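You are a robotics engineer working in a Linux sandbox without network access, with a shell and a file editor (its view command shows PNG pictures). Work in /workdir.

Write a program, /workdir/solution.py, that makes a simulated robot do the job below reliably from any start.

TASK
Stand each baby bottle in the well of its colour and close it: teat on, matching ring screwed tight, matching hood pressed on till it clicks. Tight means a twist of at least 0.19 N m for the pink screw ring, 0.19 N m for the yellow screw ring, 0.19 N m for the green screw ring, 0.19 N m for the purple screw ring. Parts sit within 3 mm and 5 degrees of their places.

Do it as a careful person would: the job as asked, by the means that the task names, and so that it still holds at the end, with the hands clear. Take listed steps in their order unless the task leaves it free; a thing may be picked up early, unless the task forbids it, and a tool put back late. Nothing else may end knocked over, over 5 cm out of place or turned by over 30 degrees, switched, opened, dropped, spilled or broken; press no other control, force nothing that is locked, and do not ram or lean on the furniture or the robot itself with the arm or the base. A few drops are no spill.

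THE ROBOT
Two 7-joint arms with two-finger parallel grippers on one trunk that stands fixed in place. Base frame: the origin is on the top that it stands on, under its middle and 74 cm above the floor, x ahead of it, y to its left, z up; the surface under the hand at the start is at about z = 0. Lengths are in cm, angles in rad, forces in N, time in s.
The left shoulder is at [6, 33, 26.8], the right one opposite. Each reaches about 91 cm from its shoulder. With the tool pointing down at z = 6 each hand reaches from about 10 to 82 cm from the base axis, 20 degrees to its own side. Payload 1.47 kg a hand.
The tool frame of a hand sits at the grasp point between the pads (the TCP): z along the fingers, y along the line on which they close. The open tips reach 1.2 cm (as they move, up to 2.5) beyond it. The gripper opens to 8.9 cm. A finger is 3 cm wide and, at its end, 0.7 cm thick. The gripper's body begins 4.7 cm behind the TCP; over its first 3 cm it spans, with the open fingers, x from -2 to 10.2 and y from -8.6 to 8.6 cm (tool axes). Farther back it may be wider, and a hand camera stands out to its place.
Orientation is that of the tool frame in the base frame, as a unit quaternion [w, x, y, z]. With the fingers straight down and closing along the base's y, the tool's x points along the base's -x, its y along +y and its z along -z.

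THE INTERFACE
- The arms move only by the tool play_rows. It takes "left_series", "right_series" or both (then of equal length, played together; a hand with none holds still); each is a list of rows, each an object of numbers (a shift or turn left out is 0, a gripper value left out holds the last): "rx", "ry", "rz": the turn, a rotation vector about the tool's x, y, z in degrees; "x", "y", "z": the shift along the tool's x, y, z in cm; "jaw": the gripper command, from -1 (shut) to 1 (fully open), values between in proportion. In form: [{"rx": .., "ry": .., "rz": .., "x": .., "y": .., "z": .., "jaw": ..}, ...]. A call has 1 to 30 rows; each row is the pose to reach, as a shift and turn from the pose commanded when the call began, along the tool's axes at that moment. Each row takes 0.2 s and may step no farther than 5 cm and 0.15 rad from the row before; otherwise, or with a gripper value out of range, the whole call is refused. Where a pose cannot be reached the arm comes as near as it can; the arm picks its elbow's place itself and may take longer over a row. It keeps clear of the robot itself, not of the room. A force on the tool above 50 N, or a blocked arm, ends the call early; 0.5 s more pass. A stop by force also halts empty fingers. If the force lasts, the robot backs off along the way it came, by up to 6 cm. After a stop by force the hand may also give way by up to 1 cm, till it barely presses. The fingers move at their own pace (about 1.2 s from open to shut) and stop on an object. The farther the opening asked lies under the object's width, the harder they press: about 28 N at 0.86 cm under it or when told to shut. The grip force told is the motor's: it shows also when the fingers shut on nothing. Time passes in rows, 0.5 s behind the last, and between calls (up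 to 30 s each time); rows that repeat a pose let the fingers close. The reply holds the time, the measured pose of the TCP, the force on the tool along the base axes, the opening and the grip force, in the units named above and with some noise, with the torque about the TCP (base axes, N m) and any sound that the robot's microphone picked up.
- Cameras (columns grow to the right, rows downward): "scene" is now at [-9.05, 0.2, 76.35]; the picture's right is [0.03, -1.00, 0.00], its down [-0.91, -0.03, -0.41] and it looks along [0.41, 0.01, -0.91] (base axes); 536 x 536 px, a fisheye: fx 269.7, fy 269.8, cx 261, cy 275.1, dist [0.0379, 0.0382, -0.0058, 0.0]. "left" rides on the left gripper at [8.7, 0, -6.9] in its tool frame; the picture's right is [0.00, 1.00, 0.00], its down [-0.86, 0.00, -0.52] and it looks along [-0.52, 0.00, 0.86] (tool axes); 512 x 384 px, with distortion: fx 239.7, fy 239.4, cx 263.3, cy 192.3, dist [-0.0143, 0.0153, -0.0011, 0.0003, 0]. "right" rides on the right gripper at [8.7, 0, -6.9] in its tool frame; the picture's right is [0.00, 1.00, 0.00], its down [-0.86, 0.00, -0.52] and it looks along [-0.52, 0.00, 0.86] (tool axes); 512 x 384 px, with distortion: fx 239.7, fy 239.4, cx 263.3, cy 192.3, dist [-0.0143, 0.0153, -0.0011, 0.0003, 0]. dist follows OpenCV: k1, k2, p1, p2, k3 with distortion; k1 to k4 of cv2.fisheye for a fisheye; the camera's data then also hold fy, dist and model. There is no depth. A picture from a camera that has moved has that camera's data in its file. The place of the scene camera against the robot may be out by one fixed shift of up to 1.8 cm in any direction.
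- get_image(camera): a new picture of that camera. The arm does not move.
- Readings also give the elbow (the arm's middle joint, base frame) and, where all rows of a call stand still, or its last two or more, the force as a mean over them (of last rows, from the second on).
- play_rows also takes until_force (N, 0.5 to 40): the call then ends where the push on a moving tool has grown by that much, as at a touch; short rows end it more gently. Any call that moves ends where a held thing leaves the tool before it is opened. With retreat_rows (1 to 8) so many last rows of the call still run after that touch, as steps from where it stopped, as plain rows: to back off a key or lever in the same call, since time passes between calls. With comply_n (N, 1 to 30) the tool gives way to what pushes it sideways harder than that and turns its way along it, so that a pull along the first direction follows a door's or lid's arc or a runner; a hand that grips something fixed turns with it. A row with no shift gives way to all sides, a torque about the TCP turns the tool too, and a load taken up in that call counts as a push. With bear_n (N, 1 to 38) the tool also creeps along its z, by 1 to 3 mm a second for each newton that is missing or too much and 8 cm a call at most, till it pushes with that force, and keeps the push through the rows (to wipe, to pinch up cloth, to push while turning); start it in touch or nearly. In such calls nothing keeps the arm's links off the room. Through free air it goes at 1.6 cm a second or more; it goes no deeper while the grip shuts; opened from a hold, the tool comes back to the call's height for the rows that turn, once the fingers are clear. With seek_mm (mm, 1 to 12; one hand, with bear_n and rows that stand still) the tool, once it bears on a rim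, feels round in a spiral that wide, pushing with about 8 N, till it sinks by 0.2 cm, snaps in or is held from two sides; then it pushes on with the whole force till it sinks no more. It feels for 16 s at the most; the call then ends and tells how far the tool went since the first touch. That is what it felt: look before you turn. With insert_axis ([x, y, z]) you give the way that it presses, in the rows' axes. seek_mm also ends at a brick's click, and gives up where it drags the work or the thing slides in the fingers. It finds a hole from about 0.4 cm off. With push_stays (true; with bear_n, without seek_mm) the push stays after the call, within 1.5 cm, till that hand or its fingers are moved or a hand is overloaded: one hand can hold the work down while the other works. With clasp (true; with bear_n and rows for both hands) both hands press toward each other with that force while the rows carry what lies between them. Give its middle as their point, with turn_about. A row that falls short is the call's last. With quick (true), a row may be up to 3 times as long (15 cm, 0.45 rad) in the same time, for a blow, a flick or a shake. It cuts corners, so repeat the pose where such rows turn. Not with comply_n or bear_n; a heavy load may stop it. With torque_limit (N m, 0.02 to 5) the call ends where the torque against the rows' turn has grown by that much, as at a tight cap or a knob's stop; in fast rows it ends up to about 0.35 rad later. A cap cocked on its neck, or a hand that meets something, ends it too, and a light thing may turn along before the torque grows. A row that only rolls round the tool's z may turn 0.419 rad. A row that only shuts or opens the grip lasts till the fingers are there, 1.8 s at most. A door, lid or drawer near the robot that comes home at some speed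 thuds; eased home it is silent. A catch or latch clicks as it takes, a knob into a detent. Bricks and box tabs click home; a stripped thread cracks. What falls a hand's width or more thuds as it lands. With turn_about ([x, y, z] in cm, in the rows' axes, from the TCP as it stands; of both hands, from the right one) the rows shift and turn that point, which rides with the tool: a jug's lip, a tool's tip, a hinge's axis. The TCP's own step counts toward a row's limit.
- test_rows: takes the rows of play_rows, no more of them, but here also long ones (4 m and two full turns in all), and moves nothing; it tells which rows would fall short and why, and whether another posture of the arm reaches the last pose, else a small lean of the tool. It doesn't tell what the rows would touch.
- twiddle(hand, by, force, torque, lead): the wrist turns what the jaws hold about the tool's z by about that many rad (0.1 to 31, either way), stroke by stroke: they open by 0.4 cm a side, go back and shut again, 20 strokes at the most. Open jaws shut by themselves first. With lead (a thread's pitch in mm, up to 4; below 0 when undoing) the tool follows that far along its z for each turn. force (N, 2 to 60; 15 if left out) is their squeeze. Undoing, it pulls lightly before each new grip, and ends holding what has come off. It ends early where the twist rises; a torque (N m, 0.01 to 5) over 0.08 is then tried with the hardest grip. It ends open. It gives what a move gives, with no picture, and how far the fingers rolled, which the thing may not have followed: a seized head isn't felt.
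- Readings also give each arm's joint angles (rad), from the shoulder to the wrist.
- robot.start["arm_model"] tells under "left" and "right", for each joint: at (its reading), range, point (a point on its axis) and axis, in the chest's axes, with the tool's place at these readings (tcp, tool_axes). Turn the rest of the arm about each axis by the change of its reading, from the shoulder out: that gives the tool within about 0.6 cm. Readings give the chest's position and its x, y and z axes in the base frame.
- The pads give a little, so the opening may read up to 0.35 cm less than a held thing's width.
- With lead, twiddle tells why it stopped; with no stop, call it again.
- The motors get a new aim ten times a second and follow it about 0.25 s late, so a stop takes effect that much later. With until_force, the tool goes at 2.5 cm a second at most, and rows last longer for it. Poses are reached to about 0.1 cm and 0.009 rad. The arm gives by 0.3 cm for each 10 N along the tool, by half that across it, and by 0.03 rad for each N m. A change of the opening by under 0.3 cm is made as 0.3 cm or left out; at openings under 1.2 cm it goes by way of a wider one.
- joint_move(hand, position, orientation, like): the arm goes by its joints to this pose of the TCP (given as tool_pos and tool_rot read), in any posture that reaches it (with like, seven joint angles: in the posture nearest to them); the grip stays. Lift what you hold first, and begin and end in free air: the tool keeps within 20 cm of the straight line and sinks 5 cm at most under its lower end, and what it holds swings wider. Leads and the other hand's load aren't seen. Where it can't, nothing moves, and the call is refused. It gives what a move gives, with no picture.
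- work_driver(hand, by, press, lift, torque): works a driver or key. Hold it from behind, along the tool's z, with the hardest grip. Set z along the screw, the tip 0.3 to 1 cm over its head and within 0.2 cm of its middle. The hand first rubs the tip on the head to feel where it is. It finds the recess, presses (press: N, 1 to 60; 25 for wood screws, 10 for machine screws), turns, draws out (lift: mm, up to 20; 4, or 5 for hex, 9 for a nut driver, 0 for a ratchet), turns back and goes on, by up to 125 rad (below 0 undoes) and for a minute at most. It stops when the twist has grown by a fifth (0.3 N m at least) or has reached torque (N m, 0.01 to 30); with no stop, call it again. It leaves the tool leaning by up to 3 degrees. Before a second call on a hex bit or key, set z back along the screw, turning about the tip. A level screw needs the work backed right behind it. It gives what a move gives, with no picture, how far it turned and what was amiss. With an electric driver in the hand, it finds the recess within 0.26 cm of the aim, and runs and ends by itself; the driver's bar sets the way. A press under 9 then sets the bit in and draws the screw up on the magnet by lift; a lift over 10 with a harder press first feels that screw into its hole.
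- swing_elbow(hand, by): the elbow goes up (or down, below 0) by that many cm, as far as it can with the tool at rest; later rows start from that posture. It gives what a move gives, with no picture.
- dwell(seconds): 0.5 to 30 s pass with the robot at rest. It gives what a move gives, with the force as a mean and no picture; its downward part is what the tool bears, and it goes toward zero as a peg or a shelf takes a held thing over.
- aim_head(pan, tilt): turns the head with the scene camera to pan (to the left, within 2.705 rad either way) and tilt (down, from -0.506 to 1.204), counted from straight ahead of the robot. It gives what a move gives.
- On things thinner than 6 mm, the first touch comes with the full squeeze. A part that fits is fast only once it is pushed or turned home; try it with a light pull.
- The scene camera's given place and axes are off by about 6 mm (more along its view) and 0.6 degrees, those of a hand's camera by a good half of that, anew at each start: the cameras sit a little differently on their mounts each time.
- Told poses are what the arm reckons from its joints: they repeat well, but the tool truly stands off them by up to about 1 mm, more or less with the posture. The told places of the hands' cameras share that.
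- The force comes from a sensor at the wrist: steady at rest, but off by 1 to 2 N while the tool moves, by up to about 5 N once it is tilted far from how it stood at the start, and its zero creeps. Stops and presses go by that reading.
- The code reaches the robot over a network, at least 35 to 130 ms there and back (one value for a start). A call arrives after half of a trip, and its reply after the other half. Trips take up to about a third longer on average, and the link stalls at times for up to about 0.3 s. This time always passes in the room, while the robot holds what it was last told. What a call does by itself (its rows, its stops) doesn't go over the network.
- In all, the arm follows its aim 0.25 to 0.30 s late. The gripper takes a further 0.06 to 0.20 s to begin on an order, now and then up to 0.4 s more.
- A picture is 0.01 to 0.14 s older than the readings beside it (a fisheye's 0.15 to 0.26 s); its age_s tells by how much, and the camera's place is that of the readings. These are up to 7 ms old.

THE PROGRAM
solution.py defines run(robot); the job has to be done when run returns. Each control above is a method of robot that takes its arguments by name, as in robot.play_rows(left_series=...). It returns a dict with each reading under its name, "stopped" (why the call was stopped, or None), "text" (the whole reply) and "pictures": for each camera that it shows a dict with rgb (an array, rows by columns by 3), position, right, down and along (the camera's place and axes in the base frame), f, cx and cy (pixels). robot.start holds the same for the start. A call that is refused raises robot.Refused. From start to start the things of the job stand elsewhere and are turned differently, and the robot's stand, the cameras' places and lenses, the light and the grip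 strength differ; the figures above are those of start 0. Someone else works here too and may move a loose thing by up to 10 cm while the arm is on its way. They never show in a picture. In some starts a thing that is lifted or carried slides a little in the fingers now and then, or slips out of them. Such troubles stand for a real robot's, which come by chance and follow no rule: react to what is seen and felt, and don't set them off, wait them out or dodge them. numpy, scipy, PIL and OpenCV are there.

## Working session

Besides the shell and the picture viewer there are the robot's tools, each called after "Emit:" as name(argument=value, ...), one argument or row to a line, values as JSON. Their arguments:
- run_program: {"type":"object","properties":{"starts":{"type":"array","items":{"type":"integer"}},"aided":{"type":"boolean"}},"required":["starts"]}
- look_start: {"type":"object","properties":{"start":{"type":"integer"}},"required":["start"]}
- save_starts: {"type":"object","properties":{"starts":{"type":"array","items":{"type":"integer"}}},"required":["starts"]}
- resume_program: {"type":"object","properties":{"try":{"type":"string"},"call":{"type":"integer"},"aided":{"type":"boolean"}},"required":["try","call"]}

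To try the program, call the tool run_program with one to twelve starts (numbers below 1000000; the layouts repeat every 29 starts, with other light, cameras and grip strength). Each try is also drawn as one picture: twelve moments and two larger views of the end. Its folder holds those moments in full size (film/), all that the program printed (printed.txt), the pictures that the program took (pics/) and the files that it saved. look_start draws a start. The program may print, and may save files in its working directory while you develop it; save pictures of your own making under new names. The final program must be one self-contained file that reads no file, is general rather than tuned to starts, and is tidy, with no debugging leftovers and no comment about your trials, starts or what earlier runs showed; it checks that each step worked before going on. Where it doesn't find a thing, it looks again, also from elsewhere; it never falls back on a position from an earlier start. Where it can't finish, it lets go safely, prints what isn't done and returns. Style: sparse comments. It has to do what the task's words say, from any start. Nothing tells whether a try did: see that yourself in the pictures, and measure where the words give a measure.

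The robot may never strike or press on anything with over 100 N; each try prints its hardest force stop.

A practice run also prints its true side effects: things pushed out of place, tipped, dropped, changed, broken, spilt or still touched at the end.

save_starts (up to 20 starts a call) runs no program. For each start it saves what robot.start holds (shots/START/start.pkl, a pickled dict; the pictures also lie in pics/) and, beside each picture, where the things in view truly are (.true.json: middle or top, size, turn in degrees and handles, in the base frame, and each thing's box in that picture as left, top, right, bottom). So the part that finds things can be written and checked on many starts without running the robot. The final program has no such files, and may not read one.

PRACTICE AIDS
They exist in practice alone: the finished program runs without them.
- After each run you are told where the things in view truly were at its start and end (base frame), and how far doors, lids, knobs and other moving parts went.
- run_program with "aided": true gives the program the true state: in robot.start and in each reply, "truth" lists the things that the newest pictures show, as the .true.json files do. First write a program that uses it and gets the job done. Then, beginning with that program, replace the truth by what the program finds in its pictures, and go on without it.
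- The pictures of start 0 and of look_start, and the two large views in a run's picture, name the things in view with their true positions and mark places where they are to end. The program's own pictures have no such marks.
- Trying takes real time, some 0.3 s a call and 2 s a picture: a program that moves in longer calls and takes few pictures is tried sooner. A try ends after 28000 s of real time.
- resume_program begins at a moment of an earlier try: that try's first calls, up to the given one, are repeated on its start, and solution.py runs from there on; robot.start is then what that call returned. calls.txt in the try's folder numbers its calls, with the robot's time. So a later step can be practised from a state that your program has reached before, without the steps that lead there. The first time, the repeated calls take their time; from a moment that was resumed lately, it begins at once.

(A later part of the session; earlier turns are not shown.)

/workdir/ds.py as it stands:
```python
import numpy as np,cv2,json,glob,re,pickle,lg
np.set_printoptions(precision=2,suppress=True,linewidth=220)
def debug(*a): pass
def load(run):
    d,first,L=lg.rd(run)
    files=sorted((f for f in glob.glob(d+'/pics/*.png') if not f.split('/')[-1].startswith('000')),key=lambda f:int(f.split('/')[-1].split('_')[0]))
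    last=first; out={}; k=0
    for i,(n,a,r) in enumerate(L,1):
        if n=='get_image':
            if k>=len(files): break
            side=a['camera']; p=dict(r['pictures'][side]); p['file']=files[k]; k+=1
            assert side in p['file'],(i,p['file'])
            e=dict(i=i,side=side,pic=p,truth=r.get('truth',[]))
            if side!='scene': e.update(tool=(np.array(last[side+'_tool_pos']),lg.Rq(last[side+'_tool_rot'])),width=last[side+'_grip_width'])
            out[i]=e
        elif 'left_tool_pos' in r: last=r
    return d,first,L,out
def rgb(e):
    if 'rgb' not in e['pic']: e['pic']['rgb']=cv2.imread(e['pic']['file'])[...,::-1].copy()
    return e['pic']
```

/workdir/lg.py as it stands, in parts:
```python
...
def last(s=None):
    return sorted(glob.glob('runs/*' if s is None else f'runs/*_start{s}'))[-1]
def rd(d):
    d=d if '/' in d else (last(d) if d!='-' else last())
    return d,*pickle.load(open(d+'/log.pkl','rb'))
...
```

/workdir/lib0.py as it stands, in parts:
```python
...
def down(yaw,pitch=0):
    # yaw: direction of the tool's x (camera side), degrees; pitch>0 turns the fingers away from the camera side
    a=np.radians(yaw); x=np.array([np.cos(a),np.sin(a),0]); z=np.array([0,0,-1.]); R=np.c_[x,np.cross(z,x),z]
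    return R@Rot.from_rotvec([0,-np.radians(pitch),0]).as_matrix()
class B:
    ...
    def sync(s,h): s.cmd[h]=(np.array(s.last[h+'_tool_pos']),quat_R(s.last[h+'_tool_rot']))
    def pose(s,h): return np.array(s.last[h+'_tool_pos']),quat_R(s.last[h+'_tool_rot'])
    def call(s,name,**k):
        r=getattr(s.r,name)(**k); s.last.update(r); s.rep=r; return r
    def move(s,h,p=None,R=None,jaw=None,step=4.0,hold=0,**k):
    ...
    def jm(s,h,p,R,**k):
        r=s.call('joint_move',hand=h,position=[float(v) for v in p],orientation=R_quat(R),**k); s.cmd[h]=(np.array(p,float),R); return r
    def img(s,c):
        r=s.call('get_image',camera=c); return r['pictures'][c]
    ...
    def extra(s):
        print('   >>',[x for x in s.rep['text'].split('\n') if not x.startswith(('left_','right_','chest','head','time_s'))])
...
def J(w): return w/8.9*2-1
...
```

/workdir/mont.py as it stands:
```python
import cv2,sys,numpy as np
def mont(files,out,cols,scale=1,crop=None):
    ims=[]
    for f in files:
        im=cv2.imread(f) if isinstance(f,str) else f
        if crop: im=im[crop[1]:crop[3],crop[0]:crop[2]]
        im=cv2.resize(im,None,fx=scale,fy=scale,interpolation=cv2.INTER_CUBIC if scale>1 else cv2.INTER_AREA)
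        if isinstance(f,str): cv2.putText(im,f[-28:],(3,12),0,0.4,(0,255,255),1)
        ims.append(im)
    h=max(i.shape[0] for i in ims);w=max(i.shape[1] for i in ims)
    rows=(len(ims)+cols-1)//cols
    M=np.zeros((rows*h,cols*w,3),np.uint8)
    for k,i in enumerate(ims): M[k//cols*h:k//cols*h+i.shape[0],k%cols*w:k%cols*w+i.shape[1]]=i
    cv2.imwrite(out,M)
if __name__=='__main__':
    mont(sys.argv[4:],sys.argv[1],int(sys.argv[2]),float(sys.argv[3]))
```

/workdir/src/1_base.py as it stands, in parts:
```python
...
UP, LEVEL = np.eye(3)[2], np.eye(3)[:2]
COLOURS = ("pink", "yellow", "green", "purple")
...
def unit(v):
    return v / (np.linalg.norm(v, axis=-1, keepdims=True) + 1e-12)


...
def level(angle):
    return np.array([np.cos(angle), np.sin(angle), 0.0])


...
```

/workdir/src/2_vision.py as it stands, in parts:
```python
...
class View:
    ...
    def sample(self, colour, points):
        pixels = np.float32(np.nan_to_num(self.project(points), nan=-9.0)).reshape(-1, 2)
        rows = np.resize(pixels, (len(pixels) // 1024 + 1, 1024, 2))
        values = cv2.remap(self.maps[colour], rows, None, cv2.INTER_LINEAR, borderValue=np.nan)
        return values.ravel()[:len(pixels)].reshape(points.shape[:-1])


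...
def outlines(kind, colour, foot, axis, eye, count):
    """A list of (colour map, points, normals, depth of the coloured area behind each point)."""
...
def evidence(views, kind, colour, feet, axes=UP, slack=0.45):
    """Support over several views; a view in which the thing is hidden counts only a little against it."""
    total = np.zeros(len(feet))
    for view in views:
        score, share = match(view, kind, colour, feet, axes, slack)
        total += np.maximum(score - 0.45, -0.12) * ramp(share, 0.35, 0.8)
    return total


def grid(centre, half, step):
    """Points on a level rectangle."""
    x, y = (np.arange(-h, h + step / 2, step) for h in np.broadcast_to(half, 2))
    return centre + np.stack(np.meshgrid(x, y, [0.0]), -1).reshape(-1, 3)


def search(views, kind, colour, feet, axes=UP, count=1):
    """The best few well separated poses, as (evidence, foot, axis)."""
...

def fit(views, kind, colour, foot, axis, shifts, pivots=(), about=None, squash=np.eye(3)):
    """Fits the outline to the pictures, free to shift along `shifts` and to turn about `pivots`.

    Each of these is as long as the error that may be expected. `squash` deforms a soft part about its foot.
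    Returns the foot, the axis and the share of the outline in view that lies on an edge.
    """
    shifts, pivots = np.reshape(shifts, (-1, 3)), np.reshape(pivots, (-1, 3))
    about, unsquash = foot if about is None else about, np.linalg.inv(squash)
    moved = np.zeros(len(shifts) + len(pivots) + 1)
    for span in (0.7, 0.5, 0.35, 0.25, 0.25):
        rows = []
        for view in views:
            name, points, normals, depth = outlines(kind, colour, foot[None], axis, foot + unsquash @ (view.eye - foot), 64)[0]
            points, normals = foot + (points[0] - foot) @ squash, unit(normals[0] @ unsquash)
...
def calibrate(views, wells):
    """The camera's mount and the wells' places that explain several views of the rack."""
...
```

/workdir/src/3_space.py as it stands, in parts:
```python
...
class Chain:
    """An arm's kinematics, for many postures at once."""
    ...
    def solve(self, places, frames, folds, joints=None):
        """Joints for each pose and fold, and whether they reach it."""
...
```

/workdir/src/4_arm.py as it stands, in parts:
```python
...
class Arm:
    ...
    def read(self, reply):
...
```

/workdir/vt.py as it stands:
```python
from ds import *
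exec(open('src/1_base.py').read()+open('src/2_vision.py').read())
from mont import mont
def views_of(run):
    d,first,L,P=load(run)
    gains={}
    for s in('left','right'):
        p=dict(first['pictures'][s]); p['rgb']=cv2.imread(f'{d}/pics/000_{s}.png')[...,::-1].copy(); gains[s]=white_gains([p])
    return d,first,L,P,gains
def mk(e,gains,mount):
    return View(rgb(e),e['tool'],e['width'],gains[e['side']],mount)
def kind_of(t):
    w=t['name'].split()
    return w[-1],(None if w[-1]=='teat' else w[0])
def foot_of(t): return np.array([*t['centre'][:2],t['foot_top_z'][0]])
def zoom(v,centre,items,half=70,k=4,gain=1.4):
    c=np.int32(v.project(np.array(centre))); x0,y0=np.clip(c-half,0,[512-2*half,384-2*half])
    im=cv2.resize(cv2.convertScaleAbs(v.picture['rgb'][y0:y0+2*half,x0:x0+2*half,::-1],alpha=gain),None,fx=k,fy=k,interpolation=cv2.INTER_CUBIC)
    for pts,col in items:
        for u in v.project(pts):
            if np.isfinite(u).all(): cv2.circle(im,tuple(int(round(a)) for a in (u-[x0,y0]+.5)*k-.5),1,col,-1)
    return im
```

```bash
cd /workdir; python3 lg.py runs/023_start0 417 446 "green" | grep -v "^   " | sed 's/\["stopped in row[^]]*\]/STOP/; s/\[.stopped in row[^]]*\]/STOP/' | cut -c1-260;  python3 lg.py runs/023_start0 463 467 -j | cut -c1-260; python3 - <<'E'
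import lg
d,f,L=lg.rd('runs/023_start0')
print(L[464][:2]); print(L[136][:2], L[135][2]['left_joint angles'],L[135][2]['right_joint angles'])
E
```

```text
417 play l n2 t685 [24.97 -4.24 13.79] yaw100 ln0 F[1.0, -0.3, 0.8] Tz0.0 w5.41/28.1   [25.0, -4.3, 6.6]/0/-53 [25.0, -4.3, 12.2]/0/-3
418 play l n20 t690 [25.1  -4.44 13.75] yaw162 ln0 F[0.1, 0.5, 10.7] Tz0.01 w5.41/27.6 {'bear_n': 11, 'torque_limit': 0.25}  [25.1, -4.5, 6.6]/0/9 [25.2, -4.5, 12.2]/0/59
419 play l n1 t691 [25.07 -4.36 13.79] yaw162 ln0 F[1.5, -0.9, 2.6] Tz-0.03 w5.41/28.3   [25.1, -4.4, 6.6]/0/9 [25.1, -4.4, 12.2]/0/59
420 play l n2 t692 [25.1  -4.36 13.67] yaw162 ln0 F[0.8, -0.5, 0.3] Tz-0.01 w6.99/0.0   [25.1, -4.5, 6.6]/0/9 [25.1, -4.5, 12.2]/0/59
421 play l n2 t693 [24.94 -4.25 16.98] yaw162 ln0 F[1.1, 0.2, 0.6] Tz-0.01 w6.99/0.0   [25.1, -4.5, 6.6]/0/9 [25.1, -4.5, 12.2]/0/59
422 play l n16 t697 [24.96 -4.25 16.93] yaw100 ln0 F[0.8, -0.1, 0.1] Tz-0.01 w6.99/0.1   [25.1, -4.5, 6.6]/0/9 [25.1, -4.5, 12.2]/0/59
423 play l n1 t698 [24.91 -4.22 15.  ] yaw100 ln0 F[0.6, -0.2, 0.5] Tz-0.01 w6.99/0.1   [25.1, -4.5, 6.6]/0/9 [25.1, -4.5, 12.2]/0/59
424 play l n2 t700 [24.93 -4.21 15.01] yaw100 ln0 F[0.7, 0.0, 0.8] Tz-0.01 w4.73/21.8   [25.0, -4.5, 6.6]/1/9 [25.0, -4.5, 12.2]/1/59
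425 play l n6 t702 [25.23 -4.67 14.85] yaw100 ln0 F[-3.8, 7.6, 36.1] Tz0.08 w4.73/21.5 {'bear_n': 37}  [25.2, -4.7, 6.6]/2/8 [25.3, -4.9, 12.2]/2/57
426 play l n22 t705 [25.15 -4.58 14.89] yaw77 ln0 F[-0.2, 1.7, 3.9] Tz-0.02 w4.73/21.3 {'bear_n': 37, 'torque_limit': 0.35} STOP [25.1, -4.6, 6.7]/2/4 [25.1, -4.8, 12.2]/2/34
427 play l n1 t706 [25.1  -4.62 16.41] yaw77 ln0 F[0.8, 0.2, -0.2] Tz-0.01 w4.73/16.4   [25.1, -4.7, 8.2]/2/4 [25.1, -4.8, 13.7]/2/34
428 play l n2 t708 [25.12 -4.61 16.51] yaw77 ln0 F[0.6, -0.3, 0.3] Tz-0.01 w7.05/0.0   [25.1, -4.4, 6.6]/0/2 [25.1, -4.4, 12.1]/0/31
429 play l n1 t708 [24.97 -4.27 16.93] yaw77 ln0 F[0.5, 0.2, 0.5] Tz-0.01 w7.05/0.1   [25.1, -4.4, 6.6]/0/2 [25.1, -4.4, 12.1]/0/31
430 play l n4 t710 [25.08 -4.2  16.99] yaw100 ln0 F[1.2, -0.1, 0.9] Tz-0.01 w7.05/0.0   [25.1, -4.4, 6.6]/0/2 [25.1, -4.4, 12.1]/0/31
431 play l n1 t711 [24.95 -4.3  14.98] yaw100 ln0 F[0.7, -0.3, 0.4] Tz-0.01 w7.05/0.0   [25.1, -4.4, 6.6]/0/2 [25.1, -4.4, 12.1]/0/31
432 play l n2 t713 [24.98 -4.27 14.99] yaw100 ln0 F[0.6, 0.0, 0.7] Tz0.0 w4.76/22.5   [25.1, -4.4, 6.6]/0/2 [25.0, -4.4, 12.2]/0/31
433 play l n6 t715 [25.27 -4.8  14.88] yaw100 ln1 F[-4.8, 6.7, 36.0] Tz0.06 w4.76/22.4 {'bear_n': 37}  [25.2, -4.7, 6.7]/3/1 [25.3, -4.9, 12.2]/3/31
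434 play l n22 t716 [25.17 -4.73 14.87] yaw98 ln1 F[-0.2, 1.6, 3.7] Tz-0.04 w4.76/22.1 {'bear_n': 37, 'torque_limit': 0.35} STOP [25.1, -4.6, 6.7]/2/-1 [25.2, -4.8, 12.2]/2/29
435 play l n1 t716 [25.15 -4.74 16.5 ] yaw98 ln1 F[0.5, 0.3, -0.1] Tz-0.01 w4.76/21.8   [25.1, -4.6, 8.3]/2/-1 [25.2, -4.8, 13.8]/2/29
436 play l n2 t718 [25.14 -4.77 16.53] yaw98 ln1 F[0.6, 0.0, 0.0] Tz-0.01 w6.97/0.1   [24.9, -3.7, 7.2]/9/-3 [24.8, -2.9, 12.6]/9/26
437 play l n1 t719 [25.03 -4.28 16.99] yaw98 ln1 F[0.8, -0.4, -0.1] Tz-0.02 w6.97/0.0   [24.9, -3.7, 7.2]/9/-3 [24.8, -2.9, 12.6]/9/26
438 play l n3 t720 [25.04 -4.18 16.96] yaw100 ln1 F[0.4, -0.5, 0.3] Tz-0.01 w6.97/0.0   [24.9, -3.7, 7.2]/9/-3 [24.8, -2.9, 12.6]/9/26
439 play l n3 t721 [25.02 -4.2  24.07] yaw100 ln1 F[0.6, -0.3, 0.7] Tz-0.02 w6.97/0.1   [24.9, -3.7, 7.2]/9/-3 [24.8, -2.9, 12.6]/9/26
440 img left [24.9, -3.7, 7.2]/9/-3 [24.8, -2.9, 12.6]/9/26 [42.3, -48.3, 2.3]/0/76
441 play l n3 t723 [25.08 -4.19 33.93] yaw100 ln1 F[0.9, -0.2, 0.6] Tz0.0 w6.97/0.1   [24.9, -3.7, 7.2]/9/-3 [24.8, -2.9, 12.6]/9/26
442 join l n0 t731 [-38.68  50.37  43.98] yaw159 ln0 F[1.0, -0.2, 0.6] Tz-0.01 w6.97/0.1   
443 join r n0 t735 [29.58 21.49 33.95] yaw-20 ln8 F[0.4, -0.5, -1.0] Tz-0.02 w7.05/0.1   [24.8, -2.9, 12.6]/9/26
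444 test every row is in reach [24.9, -3.7, 7.2]/9/-3 [24.8, -2.9, 12.6]/9/26 [42.3, -48.3, 2.3]/0/76
445 play r n5 t737 [17.7  28.48 21.11] yaw-20 ln8 F[0.6, -0.9, -1.2] Tz-0.03 w7.05/0.1   
446 img right [24.9, -3.7, 7.2]/9/-3 [24.8, -2.9, 12.6]/9/26 [42.3, -48.3, 2.3]/0/76
463 play r n3 t764 [ 24.89 -13.25  33.97] yaw-60 ln8 F[0.3, -0.2, -1.3] Tz0.0 w7.05/0.1 J[ 0.9 -0.7 -0.1  2.4  0.   1.5  1.8]  
464 join r n0 t769 [-27.01 -67.88  44.03] yaw227 ln0 F[0.5, -0.7, -0.7] Tz-0.01 w7.05/0.0 J[-2.1  0.1 -0.2  1.3  0.   1.7 -0. ]  
465 joint_move REFUSED it found no way there; nothing moved
      [465] refused it found no way there; nothing moved
      [465] SETBACK no way to screw
466 img left
467 img left
('joint_move', {'hand': 'left', 'position': [24.99280921069635, -12.960074266953063, 34.0], 'orientation': [0.0, 0.7071067811865475, 0.7071067811865475, 0.0], 'like': [1.1789659252282398, 0.06422490948241397, 0.0, 1.6441849401683815, -7.94503919558856e-07, 1.4331279584056722, 2.7497993315742715]})
('joint_move', {'hand': 'left', 'position': [-39.96378740254834, 46.77894459244213, 44.0], 'orientation': [0.0, 0.14528035387985133, 0.9893905289502952, 0.0], 'like': [-2.849843546127994, 0.08908832824650516, 0.0, 1.3199691300986425, -1.8268100517712252e-05, 1.7325748772102314, 0.00018496657702149477]}) [0.757, 0.112, 0.464, 1.595, -0.065, 1.482, -0.342] [-1.686, 0.093, -0.056, 1.318, 0.005, 1.735, -0.005]
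```

```bash
cd /workdir; grep -c heard runs/023_start0/notes.txt; python3 - <<'E'
from vt import *
d,first,L,P,g=views_of('runs/023_start0'); M=pickle.load(open('m21.pkl','rb'))
print([(i+1,r['text'][r['text'].find('heard'):][:40]) for i,(n,a,r) in enumerate(L) if 'heard' in r.get('text','')])
ims=[]
for i in (57,60,82,103,125,132):
    e=P[i]; im=cv2.imread(e['pic']['file'])[20:340,110:410]; ims.append(cv2.convertScaleAbs(im,alpha=1.2))
mont(ims,'v/a.png',3,1.7)
E
```

```text
0
[]
```

View /workdir/v/a.png

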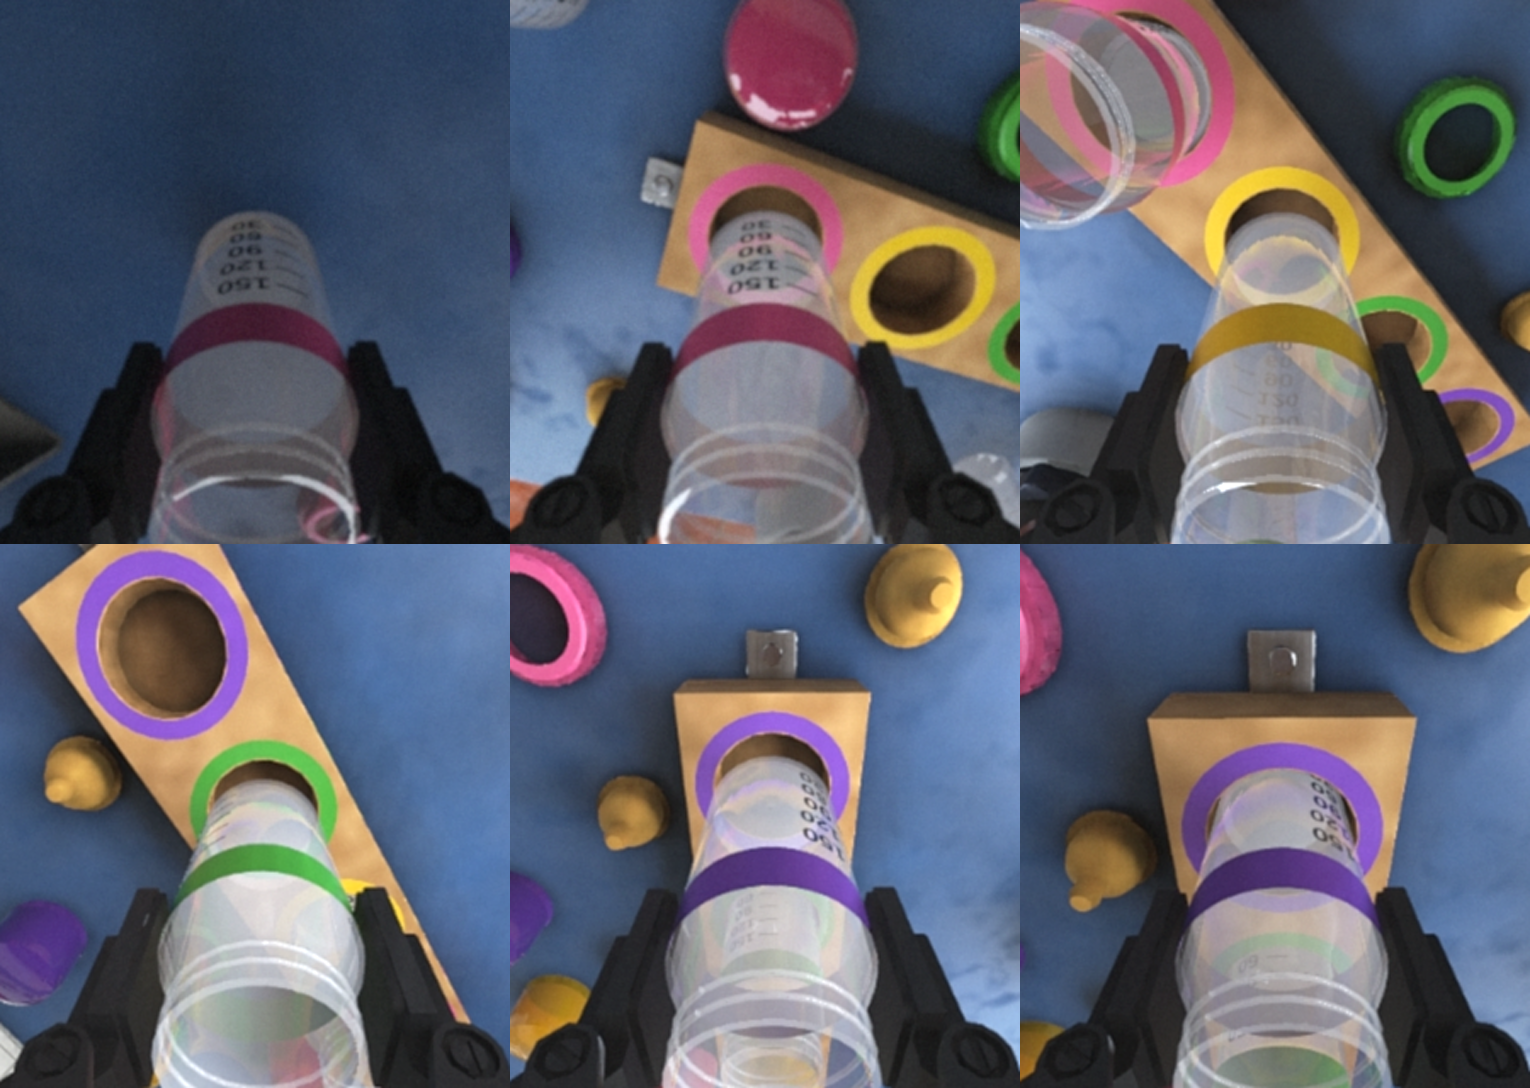

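```bash
cd /workdir; python3 - <<'E'
s=open('src/2_vision.py').read()
s=s.replace('''        for view in views:
            name, points, normals, depth = outlines(kind, colour, foot[None], axis, foot + unsquash @ (view.eye - foot), 64)[0]
            points, normals = foot + (points[0] - foot) @ squash, unit(normals[0] @ unsquash)
            seen = np.isfinite(view.sample(name, points + span * normals))
            points, normals = points[seen], normals[seen]
''','''        edges = [(view, *edge) for view in views
                 for edge in outlines(kind, colour, foot[None], axis, foot + unsquash @ (view.eye - foot), 64)]
        for view, name, points, normals, depth in edges:
            points, normals = foot + (points[0] - foot) @ squash, unit(normals[0] @ unsquash)
            seen = np.isfinite(view.sample(name, points + span * normals))
            if name == "pale":
                seen &= clear_foot & ((points - foot) @ axis < 1)
            points, normals = points[seen], normals[seen]
''')
s=s.replace("squash=np.eye(3)):","squash=np.eye(3), clear_foot=False):")
s=s.replace('''`squash` deforms a soft part about its foot.
''','''`squash` deforms a soft part about its foot.
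    A bottle is fitted by its band and, with `clear_foot`, by its foot too.
''')
open('src/2_vision.py','w').write(s)
E
cat > ih.py <<'E'
from vt import *
import sys
def mounts(P,g):
    M={};W={}
    for s in('right','left'):
        ids=[i for i,e in P.items() if e['side']==s and i<60 and abs(e['tool'][1][2,2])>.99 and e['width']>8][:4]
        V=[mk(P[i],g,np.zeros(7)) for i in ids]
        feet=grid(np.array([25,10,3.4]),(10,45),.5); wells={c:search(V,'well',c,feet)[0][1] for c in COLOURS}
        M[s],W[s]=calibrate(V,wells)
    return M,W
if __name__=='__main__':
  for run,groups in (('runs/023_start0',[(57,60),(79,82),(100,103),(122,125,129)]),):
    d,first,L,P,g=views_of(run); M,W=mounts(P,g)
    for grp in groups:
        hold=None
        for i in grp:
            e=P[i]; v=mk(e,g,M[e['side']]); p,R=e['tool']; y=R[:,1]; ah=np.cross(UP,y)
            t=min((t for t in e['truth'] if 'baby' in t['name']),key=lambda t:np.linalg.norm(t['centre'][:2]-p[:2])); k,c=kind_of(t)
            if hold is None:
                f,a,q=fit([v],k,c,foot_of(t),UP,[.3*ah,.05*y]); hold=(f-p)@R; ax=UP@R
            f0,a0=p+R@hold,R@ax
            f,a,q=fit([v],k,c,f0,a0,[.2*ah,.05*y,.4*UP],.06*y,p+R[:,2]*1.5,clear_foot=True)
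            print(i,c,'q %.2f'%q,(f-f0)@R,'pivot %.2f'%np.degrees(np.cross(a0,a)@y), f0-foot_of(t))
E
python3 ih.py; sed -i 's/"bottle": np.array.*/"bottle": np.array([(2.35, 0.0), (2.68, 0.5), (2.68, 9.2), (2.1, 11.6)]),/' src/1_base.py; python3 ih.py
```

```text
57 pink q 0.89 [0.   0.04 0.06] pivot 0.31 [-0.09  0.01  0.  ]
60 pink q 0.88 [0.02 0.02 0.  ] pivot 0.61 [-0.01 -0.09  0.04]
79 yellow q 0.94 [-0.01 -0.04 -0.01] pivot -0.04 [-0.09 -0.12  0.  ]
82 yellow q 0.80 [ 0.11 -0.03 -0.01] pivot 0.60 [-0.03 -0.13  0.03]
100 green q 0.99 [-0.15  0.03  0.14] pivot -0.27 [-0.02  0.05 -0.  ]
103 green q 0.99 [-0.06  0.02  0.19] pivot 0.51 [0.02 0.16 0.06]
122 purple q 0.94 [-0.01  0.01 -0.01] pivot -0.04 [-0.12  0.07  0.  ]
125 purple q 0.93 [ 0.07 -0.    0.04] pivot 0.17 [-0.13  0.1   0.01]
129 purple q 0.92 [ 0.09 -0.   -0.02] pivot 0.53 [-0.07  0.22  0.05]
57 pink q 0.89 [0.04 0.04 0.07] pivot 0.58 [-0.09  0.01  0.  ]
60 pink q 0.89 [0.05 0.02 0.01] pivot 0.88 [-0.01 -0.09  0.04]
79 yellow q 0.94 [ 0.02 -0.04 -0.  ] pivot 0.22 [-0.09 -0.12  0.  ]
82 yellow q 0.81 [ 0.15 -0.03 -0.  ] pivot 0.85 [-0.03 -0.13  0.03]
100 green q 0.98 [-0.12  0.03  0.16] pivot -0.08 [-0.02  0.05 -0.  ]
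103 green q 0.99 [-0.04  0.02  0.2 ] pivot 0.71 [0.02 0.16 0.06]
122 purple q 0.93 [0.02 0.01 0.  ] pivot 0.21 [-0.12  0.07  0.  ]
125 purple q 0.93 [ 0.1  -0.    0.05] pivot 0.44 [-0.13  0.1   0.01]
129 purple q 0.92 [ 0.12 -0.   -0.  ] pivot 0.81 [-0.07  0.22  0.05]
```

```bash
cd /workdir; sed -i 's/"bottle": np.array.*/"bottle": np.array([(2.42, 0.0), (2.68, 0.4), (2.68, 9.2), (2.1, 11.6)]),/' src/1_base.py; cat lib0.py > solution.py; cat >> solution.py <<'E'
np.set_printoptions(precision=2,suppress=True)
def run(robot):
    b=B(robot); h='left'; p0,R=b.pose(h)
    def P(tag):
        t={x['name'].split()[-1]:x for x in b.rep['truth'] if np.hypot(x['centre'][0]-25,x['centre'][1]-13.2)<2}
        l=b.last; p,Q=b.pose(h)
        print(tag,p-p0,'roll %.0f'%np.degrees(Rot.from_matrix(R.T@Q).as_rotvec()[2]),l['left_ft_force'],l['left_torque'][2],'ring',t['ring']['yaw'],'rel',(t['ring']['yaw']-t['bottle']['yaw'])%360,'tilt',t['bottle']['tilt'],l['stopped'] or '', 'HEARD' if 'heard' in b.rep['text'] else '')
    def play(rows,**k): b.call('play_rows',left_series=rows,**k)
    def shift(v,n=4,hold=2):
        d=b.pose(h)[1].T@np.array(v); return [dict(x=float(d[0]*s),y=float(d[1]*s)) for s in list(np.arange(1,n+1)/n)+[1]*hold]
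    play([{'z':0.,'jaw':J(3.6)}]*2); P('grip')
    inw=np.array([6,33,0])-p0*[1,1,0]; inw/=np.linalg.norm(inw); tot=inw*.45
    play(shift(tot),bear_n=37); P('press')
    for k in range(2):
        v=(p0-b.pose(h)[0]+0.018*np.array(b.last['left_ft_force']))*[1,1,0]; tot=tot+v
        play(shift(v,1,3),bear_n=37); P('corr')
    print(tot)
    for k in range(14):
        play([{'rz':4.}]*3,bear_n=37); P('step')
    for k in range(10):
        play([{'rz':-4.}]*3,bear_n=37); P('undo')
    play(shift(-tot),bear_n=1); P('relax')
    play([{'z':0.}]*8,bear_n=37,comply_n=2); P('comply')
    play([{'z':0.}]*8,bear_n=1,comply_n=2); P('comply')
E
```

```text
(no output)
```

Emit:
resume_program(
  try="023_start0",
  call=291,
  aided=true,
)

```text
start 0: the program ran to its end; ended at 491 s after 31 calls; force stops 0; side effects: mamila pink ring is still touched; picture: runs/024_start0/film.png
truly, at the start (base frame, cm): pink baby bottle middle [52.7, -27.6, 5.8], turned 43.0 degrees; bottle teat middle [21.4, 38.7, 2.2], turned -135.0 degrees; yellow baby bottle middle [32.6, 26.2, 5.8], turned -28.0 degrees; bottle teat middle [18.7, -21.4, 2.2], turned -134.0 degrees; green baby bottle middle [9.5, -11.4, 5.8], turned 1.0 degrees; bottle teat middle [33.0, -10.7, 2.2], turned -52.0 degrees; purple baby bottle middle [41.8, 19.4, 5.8], turned 0.0 degrees; bottle teat middle [8.3, 18.9, 2.2], turned 135.0 degrees; pink screw ring middle [35.6, -20.5, 0.9], turned 109.0 degrees; pink bottle hood middle [32.7, 14.9, 2.3], turned -77.0 degrees; yellow screw ring middle [30.2, -42.7, 0.9], turned 113.0 degrees; yellow bottle hood middle [42.4, 6.7, 2.3], turned -77.0 degrees; green screw ring middle [34.3, 2.3, 0.9], turned -90.0 degrees; green bottle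 hood middle [42.3, -48.3, 2.3], turned 76.0 degrees; purple screw ring middle [17.9, 28.8, 0.9], turned 16.0 degrees; purple bottle hood middle [43.0, -3.4, 2.3], turned -75.0 degrees
truly, at the end (base frame, cm): pink baby bottle middle [24.8, 13.4, 6.7], turned 71.0 degrees; bottle teat middle [24.6, 13.6, 14.1], turned 124.0 degrees; yellow baby bottle middle [25.0, 4.3, 6.6], turned -57.0 degrees; bottle teat middle [25.1, -13.0, 14.1], turned -123.0 degrees; green baby bottle middle [25.1, -4.3, 6.6], turned 21.0 degrees; bottle teat middle [25.0, -4.4, 14.1], turned -32.0 degrees; purple baby bottle middle [25.1, -13.1, 6.6], turned -49.0 degrees; bottle teat middle [25.1, 4.3, 14.1], turned 106.0 degrees; pink screw ring middle [24.7, 13.5, 12.2], turned -40.0 degrees; pink bottle hood middle [32.7, 14.9, 2.3], turned -77.0 degrees; yellow screw ring middle [30.2, -42.7, 0.9], turned 113.0 degrees; yellow bottle hood middle [42.4, 6.7, 2.3], turned -77.0 degrees; green screw ring middle [34.3, 2.3, 0.9], turned -90.0 degrees; green bottle hood middle [42.3, -48.3, 2.3], turned 76.0 degrees; purple screw ring middle [17.9, 28.8, 0.9], turned 16.0 degrees; purple bottle hood middle [43.0, -3.4, 2.3], turned -75.0 degrees
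05] roll -0 [-3.8, 4.6, 36.7] -0.01 ring -24.0 rel 244.0 tilt 1  
corr [-0.08  0.12 -0.05] roll -0 [-3.7, 6.0, 37.8] 0.0 ring -24.0 rel 244.0 tilt 1  
[-0.18  0.19  0.  ]
step [-0.08  0.14 -0.05] roll 4 [-3.2, 6.1, 35.5] 0.1 ring -28.0 rel 241.0 tilt 1  
step [-0.07  0.14 -0.05] roll 7 [-3.9, 6.4, 37.7] 0.11 ring -32.0 rel 237.0 tilt 1  
step [-0.09  0.15 -0.06] roll 12 [-4.1, 6.5, 37.0] 0.11 ring -36.0 rel 235.0 tilt 1  
step [-0.09  0.15 -0.06] roll 15 [-3.6, 6.4, 37.9] 0.11 ring -40.0 rel 232.0 tilt 1  
step [-0.08  0.15 -0.07] roll 20 [-3.7, 6.1, 37.1] 0.11 ring -44.0 rel 229.0 tilt 1  
step [-0.07  0.14 -0.07] roll 23 [-3.5, 6.1, 37.4] 0.1 ring -48.0 rel 227.0 tilt 1  
step [-0.06  0.13 -0.07] roll 28 [-3.0, 6.1, 37.1] 0.1 ring -52.0 rel 225.0 tilt 1  
step [-0.04  0.11 -0.07] roll 31 [-2.6, 5.1, 37.2] 0.06 ring -56.0 rel 225.0 tilt 1  
step [-0.03  0.05 -0.06] roll 35 [-0.5, 5.0, 36.1] 0.2 ring -60.0 rel 225.0 tilt 1  
step [-0.03  0.09 -0.06] roll 39 [-0.8, 6.1, 36.7] 0.19 ring -64.0 rel 225.0 tilt 1  
step [-0.07  0.14 -0.08] roll 43 [-1.5, 5.8, 36.6] 0.18 ring -68.0 rel 225.0 tilt 0  
step [-0.08  0.13 -0.08] roll 47 [-1.7, 7.4, 37.2] 0.18 ring -72.0 rel 225.0 tilt 0  
step [-0.06  0.12 -0.08] roll 52 [-1.6, 7.2, 36.7] 0.17 ring -76.0 rel 225.0 tilt 0  
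step [-0.02  0.13 -0.08] roll 56 [-3.1, 6.7, 38.5] 0.09 ring -80.0 rel 225.0 tilt 0  
undo [ 0.    0.12 -0.07] roll 52 [-3.6, 6.9, 39.5] -0.14 ring -77.0 rel 226.0 tilt 0  
undo [-0.07  0.14 -0.1 ] roll 48 [-2.2, 7.0, 36.8] -0.14 ring -73.0 rel 228.0 tilt 0  
undo [-0.07  0.13 -0.1 ] roll 44 [-3.6, 6.0, 37.4] -0.12 ring -69.0 rel 230.0 tilt 0  
undo [-0.1   0.13 -0.09] roll 40 [-2.2, 5.8, 35.3] -0.11 ring -65.0 rel 232.0 tilt 0  
undo [-0.09  0.13 -0.09] roll 36 [-3.6, 5.7, 38.0] -0.12 ring -61.0 rel 234.0 tilt 0  
undo [-0.11  0.12 -0.09] roll 32 [-2.8, 5.2, 37.5] -0.1 ring -57.0 rel 236.0 tilt 0  
undo [-0.12  0.12 -0.08] roll 28 [-2.0, 4.9, 34.7] -0.12 ring -53.0 rel 239.0 tilt 0  
undo [-0.07  0.11 -0.08] roll 24 [-3.1, 5.6, 37.6] -0.09 ring -49.0 rel 242.0 tilt 0  
undo [-0.1   0.1  -0.08] roll 20 [-3.2, 5.7, 37.4] -0.08 ring -45.0 rel 245.0 tilt 0  
undo [-0.08  0.1  -0.08] roll 16 [-3.2, 5.5, 37.8] -0.08 ring -41.0 rel 248.0 tilt 0  
relax [-0.33  0.32  0.01] roll 16 [0.4, 0.1, 1.2] -0.02 ring -40.0 rel 249.0 tilt 0  
comply [-0.16  0.17 -0.03] roll 16 [-0.7, 2.7, 37.2] -0.04 ring -41.0 rel 248.0 tilt 1  
comply [-0.54  0.69  0.07] roll 16 [3.0, -0.8, 0.5] 0.02 ring -40.0 rel 249.0 tilt 2
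```

```bash
cd /workdir; cat lib0.py > solution.py; cat >> solution.py <<'E'
np.set_printoptions(precision=2,suppress=True)
def run(robot):
    b=B(robot); h='left'; p0,R=b.pose(h)
    def S():
        t={x['name'].split()[-1]:x for x in b.rep['truth'] if np.hypot(x['centre'][0]-25,x['centre'][1]-13.2)<3}
        return t,"%.2f/%d"%(b.last['left_torque'][2],(t['ring']['yaw']-t['bottle']['yaw'])%360)+('!' if 'heard' in b.rep['text'] else '')+('S' if b.last['stopped'] else '')
    def P(tag):
        t,s=S(); l=b.last; p,Q=b.pose(h)
        print(tag,(p-p0)@Q,np.array(l['left_ft_force'])@Q,s,'tilt',t['bottle']['tilt'],t['bottle']['centre'])
    def play(rows,**k): b.call('play_rows',left_series=rows,**k)
    def shift(v,n=4,hold=2):
        d=b.pose(h)[1].T@np.array(v); return [dict(x=float(d[0]*s),y=float(d[1]*s)) for s in list(np.arange(1,n+1)/n)+[1]*hold]
    def steps(a,n,press):
        o=[]
        for k in range(n):
            play([{'rz':float(a)}]*3,bear_n=press); o.append(S()[1])
        print('  ',a,' '.join(o))
    play([{'z':0.,'jaw':J(3.6)}]*2)
    for off,press in ((0.7,37),(1.1,37),(1.4,20)):
        for k in range(3):
            goal=p0-off*b.pose(h)[1][:,0]
            play(shift((goal-b.pose(h)[0])*[1,1,0],3,2),bear_n=press)
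        P('off %s'%off)
        steps(3,12,press); P('  end'); steps(-1.5,10,press); steps(-5,3,press)
E
```

```text
(no output)
```

Emit:
resume_program(
  try="023_start0",
  call=291,
  aided=true,
)

```text
start 0: the program ran to its end; ended at 558 s after 85 calls; force stops 0; side effects: mamila pink ring is still touched; picture: runs/025_start0/film.png
truly, at the start (base frame, cm): pink baby bottle middle [52.7, -27.6, 5.8], turned 43.0 degrees; bottle teat middle [21.4, 38.7, 2.2], turned -135.0 degrees; yellow baby bottle middle [32.6, 26.2, 5.8], turned -28.0 degrees; bottle teat middle [18.7, -21.4, 2.2], turned -134.0 degrees; green baby bottle middle [9.5, -11.4, 5.8], turned 1.0 degrees; bottle teat middle [33.0, -10.7, 2.2], turned -52.0 degrees; purple baby bottle middle [41.8, 19.4, 5.8], turned 0.0 degrees; bottle teat middle [8.3, 18.9, 2.2], turned 135.0 degrees; pink screw ring middle [35.6, -20.5, 0.9], turned 109.0 degrees; pink bottle hood middle [32.7, 14.9, 2.3], turned -77.0 degrees; yellow screw ring middle [30.2, -42.7, 0.9], turned 113.0 degrees; yellow bottle hood middle [42.4, 6.7, 2.3], turned -77.0 degrees; green screw ring middle [34.3, 2.3, 0.9], turned -90.0 degrees; green bottle hood middle [42.3, -48.3, 2.3], turned 76.0 degrees; purple screw ring middle [17.9, 28.8, 0.9], turned 16.0 degrees; purple bottle hood middle [43.0, -3.4, 2.3], turned -75.0 degrees
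truly, at the end (base frame, cm): pink baby bottle middle [25.1, 12.6, 6.8], turned 88.0 degrees; bottle teat middle [25.3, 11.5, 14.2], turned 142.0 degrees; yellow baby bottle middle [25.0, 4.3, 6.6], turned -57.0 degrees; bottle teat middle [25.1, -13.0, 14.1], turned -123.0 degrees; green baby bottle middle [25.1, -4.3, 6.6], turned 21.0 degrees; bottle teat middle [25.0, -4.4, 14.1], turned -32.0 degrees; purple baby bottle middle [25.1, -13.1, 6.6], turned -49.0 degrees; bottle teat middle [25.1, 4.3, 14.1], turned 106.0 degrees; pink screw ring middle [25.4, 11.8, 12.3], turned -42.0 degrees; pink bottle hood middle [32.7, 14.9, 2.3], turned -77.0 degrees; yellow screw ring middle [30.2, -42.7, 0.9], turned 113.0 degrees; yellow bottle hood middle [42.4, 6.7, 2.3], turned -77.0 degrees; green screw ring middle [34.3, 2.3, 0.9], turned -90.0 degrees; green bottle hood middle [42.3, -48.3, 2.3], turned 76.0 degrees; purple screw ring middle [17.9, 28.8, 0.9], turned 16.0 degrees; purple bottle hood middle [43.0, -3.4, 2.3], turned -75.0 degrees
off 0.7 [-0.86 -0.05 -0.16] [  9.33  -1.84 -37.57] 0.03/244 tilt 7 [25.3, 12.7, 6.8]
   3 0.13/242 0.15/240 0.15/239 0.15/237 0.12/236 0.13/234 0.11/233 0.11/232 0.11/231 0.18/230 0.23/230 0.27/226
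  end [-0.58  0.32 -0.12] [  6.68 -10.03 -36.51] 0.27/226 tilt 5 [25.2, 12.7, 6.7]
   -1.5 -0.03/227 -0.20/226 -0.22/227 -0.22/227 -0.22/228 -0.21/228 -0.20/229 -0.18/228 -0.19/229 -0.17/228
   -5 -0.17/229 -0.15/230 -0.11/232
off 1.1 [-1.19  0.03 -0.18] [  7.62  -1.64 -36.95] 0.01/232 tilt 8 [25.3, 12.6, 6.8]
   3 0.19/231 0.21/229 0.24/227 0.25/225 0.34/225 0.28/226 0.19/226 0.14/226 0.14/226 0.20/226 0.25/225 0.28/226
  end [-0.92  0.39 -0.13] [  7.06 -11.59 -36.91] 0.28/226 tilt 5 [25.2, 12.7, 6.7]
   -1.5 0.03/226 -0.17/226 -0.21/226 -0.17/226 -0.18/225 -0.10/226 -0.14/225 -0.10/226 -0.07/225 -0.06/226
   -5 -0.09/226 -0.09/226 -0.08/227
off 1.4 [-1.43 -0.   -0.2 ] [  4.84  -2.19 -20.36] -0.03/228 tilt 8 [25.2, 12.6, 6.8]
   3 0.20/228 0.23/226 0.27/225 0.28/225 0.23/225 0.14/225 0.12/226 0.16/226 0.19/226 0.25/225 0.22/226 0.24/226
  end [-1.02  0.62 -0.22] [  3.19  -9.64 -18.95] 0.24/226 tilt 7 [25.2, 12.7, 6.8]
   -1.5 0.06/225 0.03/225 -0.02/226 -0.03/225 -0.03/225 -0.02/226 -0.04/225 -0.08/226 -0.08/225 -0.08/226
   -5 -0.06/226 -0.12/226 -0.12/230
```

```bash
cd /workdir; cat src/1_base.py src/3_space.py lib0.py > solution.py; cat >> solution.py <<'E'
np.set_printoptions(precision=2,suppress=True)
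def run(robot):
    b=B(robot); h='left'; p0,R=b.pose(h)
    st=pickle.load(open('/workdir/shots/0/start.pkl','rb')) if 'arm_model' not in robot.start else robot.start
    ch=Chain(st['arm_model']['right'],np.array(st['chest position']))
    def S():
        t={x['name'].split()[-1]:x for x in b.rep['truth'] if np.hypot(x['centre'][0]-25,x['centre'][1]-13.2)<3}
        return t,"%.2f/%d/%d"%(b.last['left_torque'][2],(t['ring']['yaw']-t['bottle']['yaw'])%360,t['bottle']['yaw'])+('!' if 'heard' in b.rep['text'] else '')+('S' if b.last['stopped'] else '')
    def play(rows,**k): b.call('play_rows',left_series=rows,**k)
    def steps(a,n,**k):
        o=[]
        for i in range(n):
            play([{'rz':float(a)}]*3,**k); o.append(S()[1])
        print('  ',a,' '.join(o))
    b.move(h,p0,R,jaw=J(7),hold=3); b.move(h,p0-[0,0,1.1],R); b.move(h,p0-[0,0,1.1],R,jaw=-1,hold=1)
    az=np.radians(-25); lam=np.radians(55); z=-level(az)*np.sin(lam)-UP*np.cos(lam); x=np.cross(UP,level(az))*-1; F=np.c_[x,np.cross(z,x),z]
    tip=np.array([25,13.15,6.0])+level(az)*2.7; tcp=tip-2.5*z
    pre=tcp+level(az)*6+UP*16
    q,ok=ch.solve(pre[None],F[None],np.array([0])); print(q,ok)
    b.jm('right',[35,-30,34],down(-100))
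    b.move('right',jaw=-1,hold=1)
    b.jm('right',pre,F,like=q[0].tolist())
    b.move('right',tcp+level(az)*2+UP*1,F); b.extra()
    b.move('right',tcp+level(az)*1,F); b.extra()
    b.move('right',tcp-level(az)*2,F,step=.15,until_force=3); b.sync('right'); print(b.pose('right')[0]-tcp)
    for k in range(2):
        b.move('right',b.cmd['right'][0]-level(az)*.5,F,hold=2); print(b.last['right_ft_force'],b.last['left_ft_force'],S()[0]['bottle'])
    b.img('scene')
    steps(3,4); steps(1,16); steps(-1,12); steps(1,20);print(b.last['right_ft_force'],b.last['left_ft_force'],S()[0]['bottle'])
E
```

```text
(no output)
```

Emit:
resume_program(
  try="023_start0",
  call=291,
  aided=true,
)

```text
start 0: the program ran to its end; ended at 534 s after 64 calls; force stops 0; side effects: mamila pink is still touched; mamila pink ring is still touched; picture: runs/026_start0/film.png
truly, at the start (base frame, cm): pink baby bottle middle [52.7, -27.6, 5.8], turned 43.0 degrees; bottle teat middle [21.4, 38.7, 2.2], turned -135.0 degrees; yellow baby bottle middle [32.6, 26.2, 5.8], turned -28.0 degrees; bottle teat middle [18.7, -21.4, 2.2], turned -134.0 degrees; green baby bottle middle [9.5, -11.4, 5.8], turned 1.0 degrees; bottle teat middle [33.0, -10.7, 2.2], turned -52.0 degrees; purple baby bottle middle [41.8, 19.4, 5.8], turned 0.0 degrees; bottle teat middle [8.3, 18.9, 2.2], turned 135.0 degrees; pink screw ring middle [35.6, -20.5, 0.9], turned 109.0 degrees; pink bottle hood middle [32.7, 14.9, 2.3], turned -77.0 degrees; yellow screw ring middle [30.2, -42.7, 0.9], turned 113.0 degrees; yellow bottle hood middle [42.4, 6.7, 2.3], turned -77.0 degrees; green screw ring middle [34.3, 2.3, 0.9], turned -90.0 degrees; green bottle hood middle [42.3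, -48.3, 2.3], turned 76.0 degrees; purple screw ring middle [17.9, 28.8, 0.9], turned 16.0 degrees; purple bottle hood middle [43.0, -3.4, 2.3], turned -75.0 degrees
truly, at the end (base frame, cm): pink baby bottle middle [24.8, 13.3, 6.6], turned 63.0 degrees; bottle teat middle [24.7, 13.3, 14.1], turned 116.0 degrees; yellow baby bottle middle [25.0, 4.3, 6.6], turned -57.0 degrees; bottle teat middle [25.1, -13.0, 14.1], turned -123.0 degrees; green baby bottle middle [25.1, -4.3, 6.6], turned 21.0 degrees; bottle teat middle [25.0, -4.4, 14.1], turned -32.0 degrees; purple baby bottle middle [25.1, -13.1, 6.6], turned -49.0 degrees; bottle teat middle [25.1, 4.3, 14.1], turned 106.0 degrees; pink screw ring middle [24.7, 13.2, 12.2], turned -60.0 degrees; pink bottle hood middle [32.7, 14.9, 2.3], turned -77.0 degrees; yellow screw ring middle [30.2, -42.7, 0.9], turned 113.0 degrees; yellow bottle hood middle [42.4, 6.7, 2.3], turned -77.0 degrees; green screw ring middle [34.3, 2.3, 0.9], turned -90.0 degrees; green bottle hood middle [42.3, -48.3, 2.3], turned 76.0 degrees; purple screw ring middle [17.9, 28.8, 0.9], turned 16.0 degrees; purple bottle hood middle [43.0, -3.4, 2.3], turned -75.0 degrees
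[[0.6  0.44 0.   1.62 0.79 1.66 2.44]] [ True]
   >> ["right joints allow a turn about the tool's z of: [0.873, -6.283]"]
   >> ["right joints allow a turn about the tool's z of: [0.873, -6.283]"]
[ 0.14 -0.04 -0.02]
[4.6, -2.8, -0.7] [-1.2, 1.3, 1.0] {'name': 'pink baby bottle', 'centre': [24.9, 13.2, 6.6], 'size': [5.4, 5.4, 11.6], 'yaw': 92.0, 'tilt': 0, 'foot_top_z': [0.8, 12.4]}
[9.4, -5.1, -0.9] [-2.2, 2.3, 1.8] {'name': 'pink baby bottle', 'centre': [24.8, 13.2, 6.6], 'size': [5.4, 5.4, 11.6], 'yaw': 92.0, 'tilt': 1, 'foot_top_z': [0.8, 12.5]}
   3 0.08/244/89 0.09/244/86 0.08/244/83 0.12/244/80
   1 0.12/244/79 0.14/243/79 0.17/244/77 0.19/243/77 0.19/242/77 0.21/242/76 0.22/241/76 0.22/241/75 0.23/240/75 0.19/240/74 0.20/239/74 0.20/239/73 0.22/239/72 0.21/239/71 0.22/238/71 0.21/238/70
   -1 0.13/238/70 0.10/238/72 0.07/239/72 0.06/238/73 0.02/239/74 0.03/239/75 0.00/238/76 -0.07/238/77 -0.13/238/78 -0.17/238/79 -0.19/238/80 -0.15/238/81
   1 -0.09/238/80 -0.07/238/79 0.00/238/78 0.01/238/77 0.07/239/76 0.09/239/75 0.12/238/75 0.14/238/74 0.12/238/73 0.17/238/72 0.20/238/71 0.21/238/70 0.21/238/69 0.20/238/68 0.22/237/68 0.20/237/67 0.20/237/66 0.16/237/65 0.18/237/64 0.18/237/63
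[6.4, -10.0, -0.1] [0.0, 5.4, 1.8] {'name': 'pink baby bottle', 'centre': [24.8, 13.3, 6.6], 'size': [5.4, 5.4, 11.6], 'yaw': 63.0, 'tilt': 1, 'foot_top_z': [0.8, 12.5]}
```

```bash
cd /workdir; python3 - <<'E'
s=open('solution.py').read()
s=s.replace("b.move(h,p0,R,jaw=J(7),hold=3); b.move(h,p0-[0,0,1.1],R); b.move(h,p0-[0,0,1.1],R,jaw=-1,hold=1)",
"b.move(h,p0,R,jaw=J(7),hold=3); p0=np.array([24.8,13.3,13.9]); b.move(h,p0,R); b.move(h,p0,R,jaw=-1,hold=1)")
s=s.replace("for k in range(2):\n        b.move('right'","for k in range(5):\n        b.move('right'")
s=s.replace("; print(b.last['right_ft_force'],b.last['left_ft_force'],S()[0]['bottle'])\n    b.img('scene')","\n    print(b.last['right_ft_force'],b.last['left_ft_force'],S()[0]['bottle'])")
s=s.replace("steps(3,4); steps(1,16); steps(-1,12); steps(1,20);","steps(1.5,12); steps(-1.5,30); steps(1.5,30);")
open('solution.py','w').write(s)
E
```

```text
(no output)
```

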